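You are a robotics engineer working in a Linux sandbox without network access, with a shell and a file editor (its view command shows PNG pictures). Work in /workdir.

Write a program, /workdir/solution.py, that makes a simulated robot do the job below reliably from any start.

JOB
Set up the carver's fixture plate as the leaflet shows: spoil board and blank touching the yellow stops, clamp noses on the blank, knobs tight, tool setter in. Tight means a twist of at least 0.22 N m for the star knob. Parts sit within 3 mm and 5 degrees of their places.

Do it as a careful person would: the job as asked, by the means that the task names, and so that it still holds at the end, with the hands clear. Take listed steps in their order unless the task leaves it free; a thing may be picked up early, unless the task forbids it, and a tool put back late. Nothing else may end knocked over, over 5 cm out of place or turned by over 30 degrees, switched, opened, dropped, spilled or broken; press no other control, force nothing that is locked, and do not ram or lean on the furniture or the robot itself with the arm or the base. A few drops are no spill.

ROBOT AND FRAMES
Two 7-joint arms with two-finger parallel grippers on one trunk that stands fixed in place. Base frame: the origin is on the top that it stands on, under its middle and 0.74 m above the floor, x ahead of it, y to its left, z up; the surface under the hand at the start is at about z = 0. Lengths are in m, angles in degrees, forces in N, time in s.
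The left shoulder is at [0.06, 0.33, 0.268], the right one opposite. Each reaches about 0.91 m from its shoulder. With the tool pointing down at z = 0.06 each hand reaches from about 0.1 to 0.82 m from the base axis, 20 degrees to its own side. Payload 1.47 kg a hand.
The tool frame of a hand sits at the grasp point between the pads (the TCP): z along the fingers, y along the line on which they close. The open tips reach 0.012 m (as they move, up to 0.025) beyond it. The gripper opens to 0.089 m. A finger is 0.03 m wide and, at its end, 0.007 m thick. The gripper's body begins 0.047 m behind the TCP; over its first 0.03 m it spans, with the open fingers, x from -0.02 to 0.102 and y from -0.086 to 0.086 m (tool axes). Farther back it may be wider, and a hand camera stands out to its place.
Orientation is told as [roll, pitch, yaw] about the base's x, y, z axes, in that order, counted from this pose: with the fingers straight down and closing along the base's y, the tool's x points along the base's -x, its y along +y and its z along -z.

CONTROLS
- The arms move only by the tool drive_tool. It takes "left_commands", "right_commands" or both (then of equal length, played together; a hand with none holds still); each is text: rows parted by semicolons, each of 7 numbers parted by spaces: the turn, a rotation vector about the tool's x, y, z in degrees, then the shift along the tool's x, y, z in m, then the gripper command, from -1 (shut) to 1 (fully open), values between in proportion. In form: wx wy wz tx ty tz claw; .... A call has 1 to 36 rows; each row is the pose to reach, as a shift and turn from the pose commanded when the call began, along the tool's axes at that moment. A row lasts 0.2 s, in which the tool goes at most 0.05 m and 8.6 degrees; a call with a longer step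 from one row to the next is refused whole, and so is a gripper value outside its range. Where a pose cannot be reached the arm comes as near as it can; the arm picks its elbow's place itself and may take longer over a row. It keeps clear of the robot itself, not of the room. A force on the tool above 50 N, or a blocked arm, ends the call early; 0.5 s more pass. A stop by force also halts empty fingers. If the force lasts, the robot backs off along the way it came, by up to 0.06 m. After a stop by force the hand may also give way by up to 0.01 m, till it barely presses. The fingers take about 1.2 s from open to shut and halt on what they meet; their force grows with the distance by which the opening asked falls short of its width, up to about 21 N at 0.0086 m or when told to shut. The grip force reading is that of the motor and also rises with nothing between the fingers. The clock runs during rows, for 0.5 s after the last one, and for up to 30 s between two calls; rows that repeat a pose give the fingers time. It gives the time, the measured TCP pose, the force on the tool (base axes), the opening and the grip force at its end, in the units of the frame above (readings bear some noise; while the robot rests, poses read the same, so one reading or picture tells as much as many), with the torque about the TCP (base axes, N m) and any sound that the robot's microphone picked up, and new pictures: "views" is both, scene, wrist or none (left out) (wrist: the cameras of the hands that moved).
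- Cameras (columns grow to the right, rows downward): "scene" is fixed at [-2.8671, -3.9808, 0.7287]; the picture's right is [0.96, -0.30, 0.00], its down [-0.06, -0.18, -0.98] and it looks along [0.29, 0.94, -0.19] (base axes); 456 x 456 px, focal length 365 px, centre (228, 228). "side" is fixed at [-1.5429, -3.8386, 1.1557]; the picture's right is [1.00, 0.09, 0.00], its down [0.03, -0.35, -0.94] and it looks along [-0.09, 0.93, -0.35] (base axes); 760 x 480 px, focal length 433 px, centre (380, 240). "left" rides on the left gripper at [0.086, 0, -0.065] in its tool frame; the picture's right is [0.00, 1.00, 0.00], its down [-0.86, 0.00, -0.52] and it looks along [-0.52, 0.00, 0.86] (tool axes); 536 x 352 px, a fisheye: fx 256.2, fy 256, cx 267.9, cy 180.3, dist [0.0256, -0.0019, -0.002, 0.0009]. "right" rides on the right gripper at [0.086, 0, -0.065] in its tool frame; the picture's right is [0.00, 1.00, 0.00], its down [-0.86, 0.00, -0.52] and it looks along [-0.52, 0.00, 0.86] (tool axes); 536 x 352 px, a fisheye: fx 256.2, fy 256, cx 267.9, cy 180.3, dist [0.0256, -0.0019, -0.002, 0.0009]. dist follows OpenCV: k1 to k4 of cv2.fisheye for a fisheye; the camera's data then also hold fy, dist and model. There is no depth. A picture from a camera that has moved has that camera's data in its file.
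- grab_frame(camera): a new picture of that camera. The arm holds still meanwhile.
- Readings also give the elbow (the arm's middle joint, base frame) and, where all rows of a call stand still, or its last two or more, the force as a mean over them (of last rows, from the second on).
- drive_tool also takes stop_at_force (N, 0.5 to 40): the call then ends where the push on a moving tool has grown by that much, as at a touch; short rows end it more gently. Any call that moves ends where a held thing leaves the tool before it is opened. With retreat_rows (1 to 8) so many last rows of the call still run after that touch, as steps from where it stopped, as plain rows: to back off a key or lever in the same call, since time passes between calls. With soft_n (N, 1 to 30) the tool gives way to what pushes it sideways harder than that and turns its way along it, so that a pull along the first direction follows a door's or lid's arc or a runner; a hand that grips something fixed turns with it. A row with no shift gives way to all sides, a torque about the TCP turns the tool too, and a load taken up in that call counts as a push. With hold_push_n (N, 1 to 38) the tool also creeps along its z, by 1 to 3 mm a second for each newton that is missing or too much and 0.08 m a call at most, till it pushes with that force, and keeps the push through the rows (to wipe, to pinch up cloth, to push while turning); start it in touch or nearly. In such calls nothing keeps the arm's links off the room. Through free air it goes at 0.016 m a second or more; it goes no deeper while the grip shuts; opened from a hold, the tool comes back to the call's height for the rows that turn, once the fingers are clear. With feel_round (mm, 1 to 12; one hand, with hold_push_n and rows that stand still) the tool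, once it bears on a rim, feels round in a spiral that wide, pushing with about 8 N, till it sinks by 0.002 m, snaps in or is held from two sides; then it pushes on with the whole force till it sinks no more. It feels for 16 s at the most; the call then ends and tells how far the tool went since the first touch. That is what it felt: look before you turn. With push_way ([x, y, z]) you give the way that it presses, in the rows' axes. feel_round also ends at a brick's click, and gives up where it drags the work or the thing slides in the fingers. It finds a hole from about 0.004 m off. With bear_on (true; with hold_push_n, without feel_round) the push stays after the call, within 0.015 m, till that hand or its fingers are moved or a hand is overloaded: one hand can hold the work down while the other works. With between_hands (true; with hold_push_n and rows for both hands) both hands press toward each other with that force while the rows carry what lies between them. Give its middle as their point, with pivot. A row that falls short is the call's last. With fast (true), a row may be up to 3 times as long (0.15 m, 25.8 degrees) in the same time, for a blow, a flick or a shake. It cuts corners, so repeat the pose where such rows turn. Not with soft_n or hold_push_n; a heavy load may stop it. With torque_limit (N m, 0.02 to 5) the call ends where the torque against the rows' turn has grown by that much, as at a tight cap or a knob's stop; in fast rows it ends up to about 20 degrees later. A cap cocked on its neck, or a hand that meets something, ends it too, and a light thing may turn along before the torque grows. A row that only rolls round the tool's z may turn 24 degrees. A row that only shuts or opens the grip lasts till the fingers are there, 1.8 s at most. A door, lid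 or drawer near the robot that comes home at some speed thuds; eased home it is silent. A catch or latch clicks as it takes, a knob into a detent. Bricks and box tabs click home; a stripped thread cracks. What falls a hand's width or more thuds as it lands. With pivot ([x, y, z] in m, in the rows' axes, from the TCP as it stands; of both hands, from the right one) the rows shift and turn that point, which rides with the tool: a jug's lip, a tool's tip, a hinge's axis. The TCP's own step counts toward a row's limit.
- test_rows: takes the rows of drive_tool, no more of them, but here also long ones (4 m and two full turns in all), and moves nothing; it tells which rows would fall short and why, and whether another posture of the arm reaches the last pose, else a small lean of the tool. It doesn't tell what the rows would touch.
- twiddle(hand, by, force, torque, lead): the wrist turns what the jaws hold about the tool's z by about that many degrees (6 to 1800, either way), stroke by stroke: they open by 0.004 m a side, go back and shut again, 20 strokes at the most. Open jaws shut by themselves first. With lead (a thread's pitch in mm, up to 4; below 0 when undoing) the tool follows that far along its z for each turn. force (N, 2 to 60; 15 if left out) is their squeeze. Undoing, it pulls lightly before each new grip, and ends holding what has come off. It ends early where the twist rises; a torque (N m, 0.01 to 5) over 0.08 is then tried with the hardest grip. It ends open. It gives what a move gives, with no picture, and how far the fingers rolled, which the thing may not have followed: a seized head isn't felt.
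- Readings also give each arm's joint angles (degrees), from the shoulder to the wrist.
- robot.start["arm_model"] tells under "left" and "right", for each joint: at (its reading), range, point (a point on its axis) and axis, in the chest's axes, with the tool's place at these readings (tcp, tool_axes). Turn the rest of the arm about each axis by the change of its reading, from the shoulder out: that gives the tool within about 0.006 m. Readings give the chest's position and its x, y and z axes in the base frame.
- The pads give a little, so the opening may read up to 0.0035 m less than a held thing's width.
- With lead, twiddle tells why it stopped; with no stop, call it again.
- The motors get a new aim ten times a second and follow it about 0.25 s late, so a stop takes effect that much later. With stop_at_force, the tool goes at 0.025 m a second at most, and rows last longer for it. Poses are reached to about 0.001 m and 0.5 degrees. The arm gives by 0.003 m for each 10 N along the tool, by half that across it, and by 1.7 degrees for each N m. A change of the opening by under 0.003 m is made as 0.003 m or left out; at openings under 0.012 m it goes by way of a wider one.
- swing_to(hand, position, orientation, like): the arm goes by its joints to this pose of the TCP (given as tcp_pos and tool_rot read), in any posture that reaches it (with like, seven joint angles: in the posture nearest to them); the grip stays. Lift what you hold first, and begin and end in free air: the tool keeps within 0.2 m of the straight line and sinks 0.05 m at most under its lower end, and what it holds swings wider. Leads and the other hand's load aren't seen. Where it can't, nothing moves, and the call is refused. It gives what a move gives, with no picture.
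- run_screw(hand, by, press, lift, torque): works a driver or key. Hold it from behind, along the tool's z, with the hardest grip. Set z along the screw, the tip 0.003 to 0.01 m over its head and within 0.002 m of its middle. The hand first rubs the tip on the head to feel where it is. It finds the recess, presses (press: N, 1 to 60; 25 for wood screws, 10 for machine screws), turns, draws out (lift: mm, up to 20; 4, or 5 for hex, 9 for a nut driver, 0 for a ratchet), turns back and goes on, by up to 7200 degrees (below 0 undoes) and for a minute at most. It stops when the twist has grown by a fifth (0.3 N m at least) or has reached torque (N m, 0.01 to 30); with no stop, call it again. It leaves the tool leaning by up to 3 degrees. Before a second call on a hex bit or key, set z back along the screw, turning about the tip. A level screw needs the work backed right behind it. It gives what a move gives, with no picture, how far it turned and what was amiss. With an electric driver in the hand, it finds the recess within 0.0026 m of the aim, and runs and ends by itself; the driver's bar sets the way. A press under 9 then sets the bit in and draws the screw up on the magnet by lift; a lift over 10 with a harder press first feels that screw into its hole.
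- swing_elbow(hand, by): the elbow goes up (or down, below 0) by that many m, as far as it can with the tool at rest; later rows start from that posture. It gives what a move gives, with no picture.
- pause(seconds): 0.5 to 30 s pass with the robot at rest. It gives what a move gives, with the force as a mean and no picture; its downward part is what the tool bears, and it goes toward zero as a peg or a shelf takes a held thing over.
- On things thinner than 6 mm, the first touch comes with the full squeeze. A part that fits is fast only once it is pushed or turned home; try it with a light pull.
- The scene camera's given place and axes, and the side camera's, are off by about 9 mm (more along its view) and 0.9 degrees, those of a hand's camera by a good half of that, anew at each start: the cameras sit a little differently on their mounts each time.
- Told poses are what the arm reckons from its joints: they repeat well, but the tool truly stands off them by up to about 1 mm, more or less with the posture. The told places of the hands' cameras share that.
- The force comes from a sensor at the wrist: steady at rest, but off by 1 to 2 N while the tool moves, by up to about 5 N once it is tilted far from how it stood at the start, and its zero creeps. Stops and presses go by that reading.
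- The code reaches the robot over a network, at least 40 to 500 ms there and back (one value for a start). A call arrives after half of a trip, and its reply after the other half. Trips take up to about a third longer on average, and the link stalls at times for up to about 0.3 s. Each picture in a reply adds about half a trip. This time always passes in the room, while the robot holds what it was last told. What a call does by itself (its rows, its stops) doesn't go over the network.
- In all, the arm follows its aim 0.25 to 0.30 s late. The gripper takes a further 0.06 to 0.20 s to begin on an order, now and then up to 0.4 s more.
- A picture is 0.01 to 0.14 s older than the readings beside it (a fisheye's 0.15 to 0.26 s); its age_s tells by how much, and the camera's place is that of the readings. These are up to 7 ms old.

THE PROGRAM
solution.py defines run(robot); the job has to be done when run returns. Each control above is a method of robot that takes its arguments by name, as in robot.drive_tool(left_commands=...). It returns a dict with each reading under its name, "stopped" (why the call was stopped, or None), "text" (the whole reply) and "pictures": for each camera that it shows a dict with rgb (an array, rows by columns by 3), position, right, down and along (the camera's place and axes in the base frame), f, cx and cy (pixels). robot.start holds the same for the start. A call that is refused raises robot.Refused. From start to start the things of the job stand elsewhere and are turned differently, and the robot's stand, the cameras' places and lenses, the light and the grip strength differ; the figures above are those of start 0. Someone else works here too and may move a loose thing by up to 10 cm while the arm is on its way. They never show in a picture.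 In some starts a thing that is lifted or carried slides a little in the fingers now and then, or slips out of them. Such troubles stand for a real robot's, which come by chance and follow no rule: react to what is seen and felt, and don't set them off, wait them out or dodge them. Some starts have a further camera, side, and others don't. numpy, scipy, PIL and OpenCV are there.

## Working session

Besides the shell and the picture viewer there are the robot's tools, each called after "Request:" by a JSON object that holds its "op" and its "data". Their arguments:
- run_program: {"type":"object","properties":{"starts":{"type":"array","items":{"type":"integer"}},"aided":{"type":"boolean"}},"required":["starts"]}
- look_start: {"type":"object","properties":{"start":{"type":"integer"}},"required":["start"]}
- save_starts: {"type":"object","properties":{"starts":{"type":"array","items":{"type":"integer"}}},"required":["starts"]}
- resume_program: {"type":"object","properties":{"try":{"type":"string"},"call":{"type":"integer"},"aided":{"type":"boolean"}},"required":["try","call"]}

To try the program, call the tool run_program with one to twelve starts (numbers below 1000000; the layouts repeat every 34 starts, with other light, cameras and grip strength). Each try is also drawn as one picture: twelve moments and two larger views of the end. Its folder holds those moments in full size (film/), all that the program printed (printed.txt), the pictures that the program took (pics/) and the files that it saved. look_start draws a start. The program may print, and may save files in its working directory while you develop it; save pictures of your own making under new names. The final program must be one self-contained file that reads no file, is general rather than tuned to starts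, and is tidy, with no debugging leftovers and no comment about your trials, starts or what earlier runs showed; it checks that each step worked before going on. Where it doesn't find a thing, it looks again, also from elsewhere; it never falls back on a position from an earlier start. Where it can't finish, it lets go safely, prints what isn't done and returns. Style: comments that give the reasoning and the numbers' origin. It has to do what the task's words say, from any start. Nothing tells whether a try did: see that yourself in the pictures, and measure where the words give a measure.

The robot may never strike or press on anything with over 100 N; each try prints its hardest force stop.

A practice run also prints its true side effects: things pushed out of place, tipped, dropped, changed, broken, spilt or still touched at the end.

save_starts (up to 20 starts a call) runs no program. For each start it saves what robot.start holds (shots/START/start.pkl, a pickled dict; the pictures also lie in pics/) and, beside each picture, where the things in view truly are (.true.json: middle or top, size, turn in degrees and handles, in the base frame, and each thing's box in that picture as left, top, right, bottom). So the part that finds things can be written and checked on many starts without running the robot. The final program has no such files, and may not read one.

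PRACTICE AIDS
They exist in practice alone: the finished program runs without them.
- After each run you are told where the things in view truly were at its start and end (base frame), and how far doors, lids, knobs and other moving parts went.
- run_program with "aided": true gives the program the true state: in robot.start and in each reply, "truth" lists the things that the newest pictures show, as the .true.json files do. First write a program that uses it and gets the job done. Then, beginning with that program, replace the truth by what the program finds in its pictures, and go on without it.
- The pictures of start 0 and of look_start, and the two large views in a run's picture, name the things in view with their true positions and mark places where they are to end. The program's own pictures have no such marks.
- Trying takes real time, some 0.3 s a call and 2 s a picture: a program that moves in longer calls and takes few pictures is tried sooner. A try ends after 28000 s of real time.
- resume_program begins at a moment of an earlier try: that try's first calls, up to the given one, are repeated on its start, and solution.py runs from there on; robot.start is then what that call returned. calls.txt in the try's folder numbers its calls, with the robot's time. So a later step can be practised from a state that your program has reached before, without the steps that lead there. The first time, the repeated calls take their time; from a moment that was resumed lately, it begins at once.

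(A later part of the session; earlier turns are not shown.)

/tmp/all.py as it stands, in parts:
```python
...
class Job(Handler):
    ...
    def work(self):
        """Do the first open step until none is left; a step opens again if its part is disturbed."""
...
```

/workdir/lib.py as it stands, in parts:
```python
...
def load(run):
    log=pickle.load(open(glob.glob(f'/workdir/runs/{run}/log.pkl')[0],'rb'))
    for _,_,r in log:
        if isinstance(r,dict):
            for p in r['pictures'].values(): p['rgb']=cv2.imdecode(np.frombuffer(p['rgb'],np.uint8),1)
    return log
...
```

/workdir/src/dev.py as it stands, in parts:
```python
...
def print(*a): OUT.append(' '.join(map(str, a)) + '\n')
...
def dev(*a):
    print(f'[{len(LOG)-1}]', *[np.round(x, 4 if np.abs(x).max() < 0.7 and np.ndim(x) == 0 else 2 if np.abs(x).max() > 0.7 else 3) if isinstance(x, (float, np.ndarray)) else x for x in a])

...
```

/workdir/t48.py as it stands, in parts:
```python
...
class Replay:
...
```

```bash
cd /workdir; python3 fin.py '020_*'; ls runs/020_start18 runs/020_start12 runs/020_start19; cat runs/020_start18/printed.txt; tail -5 runs/020_start18/calls.txt; free -m; df -h /workdir | tail -1; du -sh runs
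```

```text
020_start10  y0 y7 y0 r0 r0 r0 cla(0.9,-0.1,0) cla(-0.1,0.9,0) cla(-0.1,-0.1,0) k67 k67 k67 boa(0.9,-1.1,0) bla(0.9,-1.1,1) s26
020_start11  y0 y4 y1 r0 r0 r0 cla(0.0,0.1,-1) cla(0.0,0.1,0) cla(0.0,0.1,0) k67 k67 k67 boa(1.0,-0.9,0) bla(1.0,-0.9,0) s26
020_start14  y0 y1 y2 r0 r0 r0 cla(1.0,-0.1,0) cla(0.0,-0.1,0) cla(0.0,0.9,0) k67 k67 k67 boa(1.0,0.9,0) bla(1.0,0.9,0) s26
020_start15  y0 y4 y0 r0 r0 r0 cla(0.0,-0.1,0) cla(1.0,-0.1,0) cla(0.0,-0.1,1) k67 k67 k67 boa(1.0,0.9,0) bla(1.0,0.9,1) s26
020_start17  y0 y2 y1 r0 r0 r0 cla(0.0,0.0,0) cla(-1.0,-0.0,0) cla(0.0,1.0,0) k67 k67 k67 boa(1.0,1.0,0) bla(1.0,1.0,0) s26
020_start2   y0 y1 y2 r0 r0 r0 cla(1.0,-0.1,0) cla(0.0,-0.1,0) cla(-1.0,-0.1,0) k67 k67 k67 boa(1.0,-0.1,0) bla(1.0,-0.1,0) s26
020_start21  y0 y0 y3 r0 r0 r0 cla(1.0,0.0,0) cla(0.0,-0.0,0) cla(-1.0,0.0,0) k67 k67 k67 boa(1.0,1.0,0) bla(1.0,1.0,0) s26
020_start27  y0 y1 y1 r0 r0 r0 cla(0.0,1.0,0) cla(0.0,-1.0,0) cla(0.0,1.0,0) k67 k67 k67 boa(1.0,1.0,0) bla(1.0,1.0,0) s26
runs/020_start12:
bench.pkl
pics
printed.txt
solution.py

runs/020_start18:
bench.pkl
calls.txt
film
film.png
pics
printed.txt
solution.py

runs/020_start19:
bench.pkl
pics
printed.txt
solution.py
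60 119.2 s drive_tool
61 120.7 s drive_tool
62 122.1 s drive_tool
63 123.5 s drive_tool
64 124.5 s drive_tool
               total        used        free      shared  buff/cache   available
Mem:            3984         409        3163          13         640        3575
Swap:              0           0           0
/dev/vda        252G  4.2G   78G   6% /
2.4G	runs
```

```bash
cd /workdir && dmesg 2>/dev/null | grep -i -E "oom|killed" | tail -8; cat /sys/fs/cgroup/memory.events 2>/dev/null; ls -la --time-style=full-iso runs/020_start*/bench.pkl runs/020_start*/printed.txt | cut -c24-; export OMP_NUM_THREADS=1; cat > t50.py <<'E'
import resource,t48,lib,sys
log=lib.load(sys.argv[1]);print('after load',resource.getrusage(0).ru_maxrss/1000)
j=lib.Job(t48.Replay(log,int(sys.argv[2])));lib.dev=lambda *a:None
try:j.work()
except t48.Stop as e:print(e)
print('peak',resource.getrusage(0).ru_maxrss/1000)
E
python3 t50.py 020_start2 200
```

```text
t 4061 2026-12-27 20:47:45.508563588 +0000 runs/020_start10/bench.pkl
t  131 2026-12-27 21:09:19.877803337 +0000 runs/020_start10/printed.txt
t 4061 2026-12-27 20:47:32.182310192 +0000 runs/020_start11/bench.pkl
t  234 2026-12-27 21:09:02.256241108 +0000 runs/020_start11/printed.txt
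t 4061 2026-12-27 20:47:25.246487935 +0000 runs/020_start12/bench.pkl
t    0 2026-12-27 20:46:46.365821253 +0000 runs/020_start12/printed.txt
t 4061 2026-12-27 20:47:44.320830149 +0000 runs/020_start14/bench.pkl
t  339 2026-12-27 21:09:46.709744448 +0000 runs/020_start14/printed.txt
t 4061 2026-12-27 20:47:35.744764880 +0000 runs/020_start15/bench.pkl
t  138 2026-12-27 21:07:28.270086460 +0000 runs/020_start15/printed.txt
t 4061 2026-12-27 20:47:34.824077465 +0000 runs/020_start17/bench.pkl
t  377 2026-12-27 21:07:13.609116054 +0000 runs/020_start17/printed.txt
t 4061 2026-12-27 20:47:29.390821488 +0000 runs/020_start18/bench.pkl
t    0 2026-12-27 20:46:36.842928161 +0000 runs/020_start18/printed.txt
t 4061 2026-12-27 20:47:25.572945416 +0000 runs/020_start19/bench.pkl
t    0 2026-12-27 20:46:36.493196621 +0000 runs/020_start19/printed.txt
t 4061 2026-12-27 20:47:37.302030117 +0000 runs/020_start2/bench.pkl
t   88 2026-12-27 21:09:55.464461766 +0000 runs/020_start2/printed.txt
t 4061 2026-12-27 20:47:18.986556109 +0000 runs/020_start20/bench.pkl
t    0 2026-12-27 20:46:34.844697480 +0000 runs/020_start20/printed.txt
t 4061 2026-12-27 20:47:18.835181548 +0000 runs/020_start21/bench.pkl
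t  101 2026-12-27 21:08:55.053323067 +0000 runs/020_start21/printed.txt
t 4061 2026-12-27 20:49:49.321804188 +0000 runs/020_start27/bench.pkl
t   41 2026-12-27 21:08:51.683341608 +0000 runs/020_start27/printed.txt
after load 178.516
end at 200
peak 548.572
```

```bash
cd /workdir && cat > t51.py <<'E'
# stops' tilt and boards over time
import sys,glob,pickle,numpy as np
for run in sys.argv[1:]:
    print(run)
    log=pickle.load(open(f'runs/{run}/log.pkl','rb'));P=pickle.load(open(f'runs/{run}/bench.pkl','rb'))['plate'][:2,3];P=np.array([.333 if P[0]>.31 else .283,round(P[1]*20)/20-.002])
    dv={}
    for l in open(f'runs/{run}/dev.txt'):
        if l[0]=='[' and any(k in l for k in ('push','] board','twiddle','insert','ASTRAY')):dv.setdefault(int(l[1:l.index(']')]),[]).append(l.strip()[:70])
    last=None;pend=[]
    for i,(n,kw,r) in enumerate(log):
        pend+=dv.get(i,[])
        if not isinstance(r,dict):continue
        s={}
        for t in r.get('truth',[]):
            d=(np.array(t['centre'][:2])-P)*1000
            if t['centre'][2]>.08:continue
            if 'stop' in t['name']:
                for k,xy in enumerate([(0,98.2),(36.2,50),(36.2,-50)]):
                    if np.hypot(*(d-xy))<6:s[f'y{k}']=t['tilt']
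            if ('board' in t['name'] or 'blank' in t['name']) and np.hypot(*d)<15:s[t['name'][-5:]]=(*d.round().astype(int).tolist(),abs(t['yaw'])-90)
        if 'board' in s or 'blank' in s:
            new={**(last or {}),**s}
            if new!=last:print('   ',[p for p in pend[-3:]]);print(' ',i,dict(sorted(new.items())));pend=[]
            last=new
E
python3 t51.py 020_start10 020_start11 020_start15 | cut -c1-230
```

```text
020_start10
    ['[52] insert [0. 0. 0.] [ 0.287 -0.067  0.081] [-0.1 -0.3  1. ]', '[77] insert [0. 0. 0.] [0.46  0.632 0.252] [-0.4 -0.3  0.9]', '[124] insert [0. 0. 0.] [-0.144 -0.238  0.511] [-0.6 -0.5  0.7]']
  155 {'board': (-2, -3, 0.0), 'y0': 0, 'y1': 0, 'y2': 0}
    ['[156] board [ 0.566  0.112 -0.677]']
  156 {'board': (-1, -3, 0.0), 'y0': 0, 'y1': 0, 'y2': 0}
    []
  164 {'board': (-1, -1, 0.0), 'y0': 0, 'y1': 0, 'y2': 0}
    []
  165 {'board': (-1, 0, 0.0), 'y0': 0, 'y1': 0, 'y2': 0}
    []
  169 {'board': (-1, 1, 0.0), 'y0': 0, 'y1': 0, 'y2': 0}
    ['[171] push [0. 1. 0.] -2.35 8.76 True']
  171 {'board': (-1, 1, 0.0), 'y0': 1, 'y1': 0, 'y2': 0}
    []
  179 {'board': (-1, -1, 0.0), 'y0': 0, 'y1': 0, 'y2': 0}
    []
  180 {'board': (0, -1, 0.0), 'y0': 0, 'y1': 0, 'y2': 0}
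    []
  183 {'board': (1, -1, 0.0), 'y0': 0, 'y1': 0, 'y2': 0}
    []
  184 {'board': (1, -2, 0.0), 'y0': 0, 'y1': 1, 'y2': 1}
    ['[186] push [1. 0. 0.] -2.09 8.2 True']
  187 {'board': (1, -2, 0.0), 'y0': 0, 'y1': 2, 'y2': 0}
    []
  204 {'blank': (-2, -2, 0.0), 'board': (1, -2, 0.0), 'y0': 0, 'y1': 2, 'y2': 0}
    ['[205] board [0.422 0.289 0.561]']
  205 {'blank': (-2, -2, 0.0), 'board': (1, -2, 0.0), 'y0': 0, 'y1': 1, 'y2': 0}
    []
  213 {'blank': (-2, -1, 0.0), 'board': (1, -1, 0.0), 'y0': 0, 'y1': 0, 'y2': 0}
    []
  214 {'blank': (-2, 0, 0.0), 'board': (1, 0, 0.0), 'y0': 0, 'y1': 0, 'y2': 0}
    []
  217 {'blank': (-2, 1, 0.0), 'board': (1, 1, 0.0), 'y0': 0, 'y1': 0, 'y2': 0}
    []
  219 {'blank': (-2, 1, 0.0), 'board': (1, 1, 0.0), 'y0': 1, 'y1': 0, 'y2': 0}
    []
  220 {'blank': (-2, 2, 1.0), 'board': (1, 1, 0.0), 'y0': 1, 'y1': 0, 'y2': 0}
    ['[221] push [0. 1. 0.] -2.85 8.33 True']
  221 {'blank': (-3, 2, 1.0), 'board': (0, 1, 0.0), 'y0': 1, 'y1': 0, 'y2': 0}
    []
  222 {'blank': (-3, 1, 1.0), 'board': (1, 1, 0.0), 'y0': 1, 'y1': 0, 'y2': 0}
    []
  229 {'blank': (0, 1, 0.0), 'board': (1, 1, 0.0), 'y0': 2, 'y1': 0, 'y2': 0}
    []
  232 {'blank': (1, 1, 0.0), 'board': (1, 1, 0.0), 'y0': 2, 'y1': 0, 'y2': 0}
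    []
  233 {'blank': (1, -1, 1.0), 'board': (1, -1, 0.0), 'y0': 0, 'y1': 7, 'y2': 0}
    []
  235 {'blank': (1, -1, 1.0), 'board': (1, -1, 0.0), 'y0': 0, 'y1': 7, 'y2': 1}
    ['[236] push [1. 0. 0.] -2.08 8.86 True']
  236 {'blank': (2, -1, 1.0), 'board': (1, -1, 0.0), 'y0': 0, 'y1': 7, 'y2': 1}
    []
  237 {'blank': (1, -1, 1.0), 'board': (1, -1, 0.0), 'y0': 0, 'y1': 7, 'y2': 1}
    ['[317] insert [0. 0. 0.] [ 0.76 -0.21  0.13] [ 0.  -0.1  0. ]', '[336] insert [0. 0. 0.] [-0.08  0.81 -0.1 ] [-0.1 -0.5 -0.1]', '[379] insert [0. 0. 0.] [ 0.84 -0.34 -1.42] [-0.1 -0.2  1.5]']
  380 {'blank': (1, -1, 1.0), 'board': (1, -1, 0.0), 'y0': 0, 'y1': 7, 'y2': 0}
020_start11
    ['[75] insert [0. 0. 0.] [ 0.305 -0.324 -0.064] [0.7 0.  0.7]', '[95] insert [0. 0. 0.] [ 0.502 -0.658  0.281] [ 1.1 -1.2  0.6]', '[99]    check yellow stop seen 0.60 col 0.70 misfit 0.11 gain 0.19 off']
  173 {'board': (-3, -2, 0.0), 'y0': 0}
    ['[174] board [ 0.05  0.31 -0.8 ]']
  182 {'board': (-3, -1, 0.0), 'y0': 0}
    []
  183 {'board': (-3, 0, 0.0), 'y0': 0}
    []
  185 {'board': (-3, 1, 0.0), 'y0': 0}
    ['[189] push [0. 1. 0.] -2.17 8.5 True']
  189 {'board': (-3, 1, 0.0), 'y0': 1}
    []
  190 {'board': (-2, 1, 0.0), 'y0': 1}
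    []
  197 {'board': (0, 1, 0.0), 'y0': 0}
    []
  200 {'board': (1, 1, 0.0), 'y0': 0}
    []
  201 {'board': (1, 0, 0.0), 'y0': 0}
    []
  203 {'board': (1, 1, 0.0), 'y0': 0}
    ['[204] push [1. 0. 0.] -2.25 8.82 True']
  208 {'board': (1, 1, 0.0), 'y0': 0, 'y1': 1, 'y2': 1}
    []
  226 {'blank': (-3, -1, 0.0), 'board': (1, 1, 0.0), 'y0': 0, 'y1': 1, 'y2': 1}
    ['[227] board [ 0.003 -0.592  0.247]']
  227 {'blank': (-2, -2, 0.0), 'board': (1, 1, 0.0), 'y0': 0, 'y1': 1, 'y2': 0}
    []
  235 {'blank': (-3, -1, 0.0), 'board': (1, 1, 0.0), 'y0': 0, 'y1': 0, 'y2': 0}
    []
  236 {'blank': (-2, -1, 0.0), 'board': (1, 1, 0.0), 'y0': 0, 'y1': 0, 'y2': 0}
    []
  238 {'blank': (-2, 1, 0.0), 'board': (1, 1, 0.0), 'y0': 0, 'y1': 0, 'y2': 0}
    []
  239 {'blank': (-3, 1, 0.0), 'board': (1, 1, 0.0), 'y0': 1, 'y1': 0, 'y2': 0}
    []
  240 {'blank': (-2, 1, 0.0), 'board': (1, 1, 0.0), 'y0': 1, 'y1': 0, 'y2': 0}
    ['[243] push [0. 1. 0.] -2.52 9.42 True']
  243 {'blank': (-3, 1, 0.0), 'board': (0, 1, 0.0), 'y0': 1, 'y1': 0, 'y2': 0}
    []
  244 {'blank': (-3, 1, 0.0), 'board': (0, 1, 0.0), 'y0': 2, 'y1': 0, 'y2': 0}
    []
  251 {'blank': (-1, 1, 0.0), 'board': (0, 1, 0.0), 'y0': 2, 'y1': 0, 'y2': 0}
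    []
  253 {'blank': (0, 1, 0.0), 'board': (0, 1, 0.0), 'y0': 2, 'y1': 0, 'y2': 0}
    []
  256 {'blank': (1, -1, -1.0), 'board': (1, -1, -1.0), 'y0': 0, 'y1': 4, 'y2': 0}
    []
  257 {'blank': (1, -1, 0.0), 'board': (1, -1, 0.0), 'y0': 0, 'y1': 4, 'y2': 1}
    ['[258] push [1. 0. 0.] -2.17 8.74 True']
  258 {'blank': (1, -1, 0.0), 'board': (1, -1, 0.0), 'y0': 0, 'y1': 5, 'y2': 1}
    ['[362] insert [-2.4  0.   0. ] [-3.03 -0.31  0.32] [ 0.3 -0.4  0.5]', '[381] insert [0. 0. 0.] [0.326 0.101 0.344] [ 0.3 -0.5  0.4]', '[400] insert [0. 0. 0.] [-0.025 -0.374  0.517] [ 0.  -0.4  0.8]']
  401 {'blank': (1, -1, 0.0), 'board': (1, -1, 0.0), 'y0': 0, 'y1': 4, 'y2': 1}
020_start15
    ['[50] insert [0. 0. 0.] [ 0.682 -0.471  0.593] [ 0.3 -0.7  0.3]', '[76] insert [0. 0. 0.] [ 0.18   0.445 -0.112] [-0.1 -0.1  0.3]', '[96] insert [0. 0. 0.] [ 0.047 -0.006  0.196] [0.1 0.3 0. ]']
  121 {'board': (-2, -3, 0.0), 'y0': 0, 'y1': 0, 'y2': 0}
    ['[122] board [ 0.24 -0.38  0.72]']
  122 {'board': (-2, -4, 0.0), 'y0': 0, 'y1': 0, 'y2': 0}
    []
  123 {'board': (-2, -3, 0.0), 'y0': 0, 'y1': 0, 'y2': 0}
    []
  130 {'board': (-2, -1, 0.0), 'y0': 0, 'y1': 0, 'y2': 0}
    []
  133 {'board': (-2, 0, 0.0), 'y0': 0, 'y1': 0, 'y2': 0}
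    []
  134 {'board': (-2, 1, 0.0), 'y0': 0, 'y1': 0, 'y2': 0}
    []
  137 {'board': (-2, 1, -1.0), 'y0': 1, 'y1': 0, 'y2': 0}
    ['[138] push [0. 1. 0.] -2.46 8.75 True']
  138 {'board': (-2, 1, 0.0), 'y0': 1, 'y1': 0, 'y2': 0}
    []
  139 {'board': (-2, 1, -1.0), 'y0': 1, 'y1': 0, 'y2': 0}
    []
  146 {'board': (-1, -2, -1.0), 'y0': 0, 'y1': 0, 'y2': 0}
    []
  149 {'board': (1, -2, 0.0), 'y0': 0, 'y1': 1, 'y2': 0}
    []
  151 {'board': (1, -2, 0.0), 'y0': 0, 'y1': 1, 'y2': 1}
    ['[153] push [1. 0. 0.] -2.17 8.45 True', '[157]    check spoil board seen 0.99 col 0.96 misfit 0.05 gain 0.27 of', '[159]    check spoil board seen 0.91 col 0.99 misfit 0.06 gain 0.37 of']
  165 {'board': (-4, -1, 3.0), 'y0': 0, 'y1': 2, 'y2': 0}
    []
  166 {'board': (-4, -1, 3.0), 'y0': 0, 'y1': 3, 'y2': 0}
    []
  167 {'board': (-4, 0, 3.0), 'y0': 0, 'y1': 3, 'y2': 0}
    []
  168 {'board': (-4, 1, 3.0), 'y0': 0, 'y1': 3, 'y2': 0}
    []
  170 {'board': (-4, 1, 2.0), 'y0': 0, 'y1': 3, 'y2': 0}
    ['[172] push [0. 1. 0.] -2.26 8.29 True']
  180 {'board': (0, -2, 0.0), 'y0': 0, 'y1': 0, 'y2': 0}
    []
  184 {'board': (1, -2, 0.0), 'y0': 0, 'y1': 0, 'y2': 0}
    []
  185 {'board': (1, -2, 0.0), 'y0': 0, 'y1': 1, 'y2': 0}
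    []
  186 {'board': (1, -2, 0.0), 'y0': 0, 'y1': 2, 'y2': 1}
    ['[187] push [1. 0. 0.] -2.17 6.0 True']
  187 {'board': (1, -2, 0.0), 'y0': 0, 'y1': 1, 'y2': 1}
    []
  188 {'board': (1, -2, 0.0), 'y0': 0, 'y1': 1, 'y2': 0}
    ['[191]    check spoil board seen 0.99 col 0.95 misfit 0.05 gain 0.27 of']
  208 {'blank': (-3, -1, 0.0), 'board': (1, -2, 0.0), 'y0': 0, 'y1': 1, 'y2': 0}
    ['[209] board [ 0.74 -0.45  0.75]']
  209 {'blank': (-2, -2, 0.0), 'board': (1, -2, 0.0), 'y0': 0, 'y1': 1, 'y2': 0}
    []
  217 {'blank': (-2, -2, 0.0), 'board': (0, -2, 1.0), 'y0': 0, 'y1': 0, 'y2': 0}
    []
  218 {'blank': (-2, 0, 0.0), 'board': (0, 0, 1.0), 'y0': 0, 'y1': 0, 'y2': 0}
    []
  222 {'blank': (-2, 1, 0.0), 'board': (0, 1, 1.0), 'y0': 0, 'y1': 0, 'y2': 0}
    []
  224 {'blank': (-3, 1, 0.0), 'board': (0, 1, 1.0), 'y0': 0, 'y1': 0, 'y2': 0}
    ['[225] push [0. 1. 0.] -2.56 8.79 True']
  225 {'blank': (-2, 1, 0.0), 'board': (0, 1, 1.0), 'y0': 0, 'y1': 0, 'y2': 0}
    []
  233 {'blank': (-1, 1, 0.0), 'board': (0, 1, 1.0), 'y0': 0, 'y1': 0, 'y2': 0}
    []
  235 {'blank': (1, 1, 1.0), 'board': (1, 1, 0.0), 'y0': 0, 'y1': 2, 'y2': 0}
    []
  238 {'blank': (1, 1, 1.0), 'board': (1, 1, 0.0), 'y0': 0, 'y1': 4, 'y2': 0}
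    []
  239 {'blank': (1, 1, 1.0), 'board': (1, 1, 0.0), 'y0': 0, 'y1': 4, 'y2': 1}
    ['[302] insert [0. 0. 0.] [ 0.295 -0.331  0.095] [-0.3 -0.2 -0.4]', '[326] insert [0. 0. 0.] [-0.131 -0.065  0.105] [ 0.4 -0.1  0.4]', '[345] insert [0. 0. 0.] [0.72 0.2  0.09] [ 0.1 -0.1  0.6]']
  345 {'blank': (1, 1, 1.0), 'board': (1, 1, 0.0), 'y0': 0, 'y1': 4, 'y2': 0}
```

```bash
cd /workdir && ls && wc -l src/*.py
```

```text
__pycache__
ba.pkl
ba.py
ba2.py
base.py
build.sh
cam.py
carve.py
carve_left.pkl
carve_right.pkl
cases
cl.py
col.py
dims.py
e1.py
e2.py
e3.py
e4.py
ed.py
fin.py
kin.py
knobs.pkl
lay.py
lib.py
m6.py
mont.py
mp.py
pics
pv.py
rp.py
runs
shots
solution.py
src
start0
t1.py
t10.py
t11.py
t12.py
t13.py
t14.py
t15.py
t16.py
t17.py
t18.py
t19.py
t2.py
t20.py
t21.py
t22.py
t23.py
t24.py
t25.py
t26.py
t27.py
t28.py
t29.py
t3.py
t30.py
t31.py
t32.py
t33.py
t34.py
t35.py
t36.py
t37.py
t38.py
t39.py
t4.py
t40.py
t41.py
t42.py
t43.py
t44.py
t45.py
t46.py
t47.py
t48.py
t49.py
t5.py
t50.py
t51.py
t6.py
t7.py
t8.py
t9.py
tr.py
v
x_boards.py
x_drag.py
x_guard.py
x_links.py
x_survey.py
x_swing.py
xl.pkl
   280 src/a_parts.py
   521 src/b_vision.py
   462 src/c_motion.py
   287 src/d_bench.py
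    49 src/dev.py
   175 src/e_plans.py
   428 src/f_job.py
  2202 total
```

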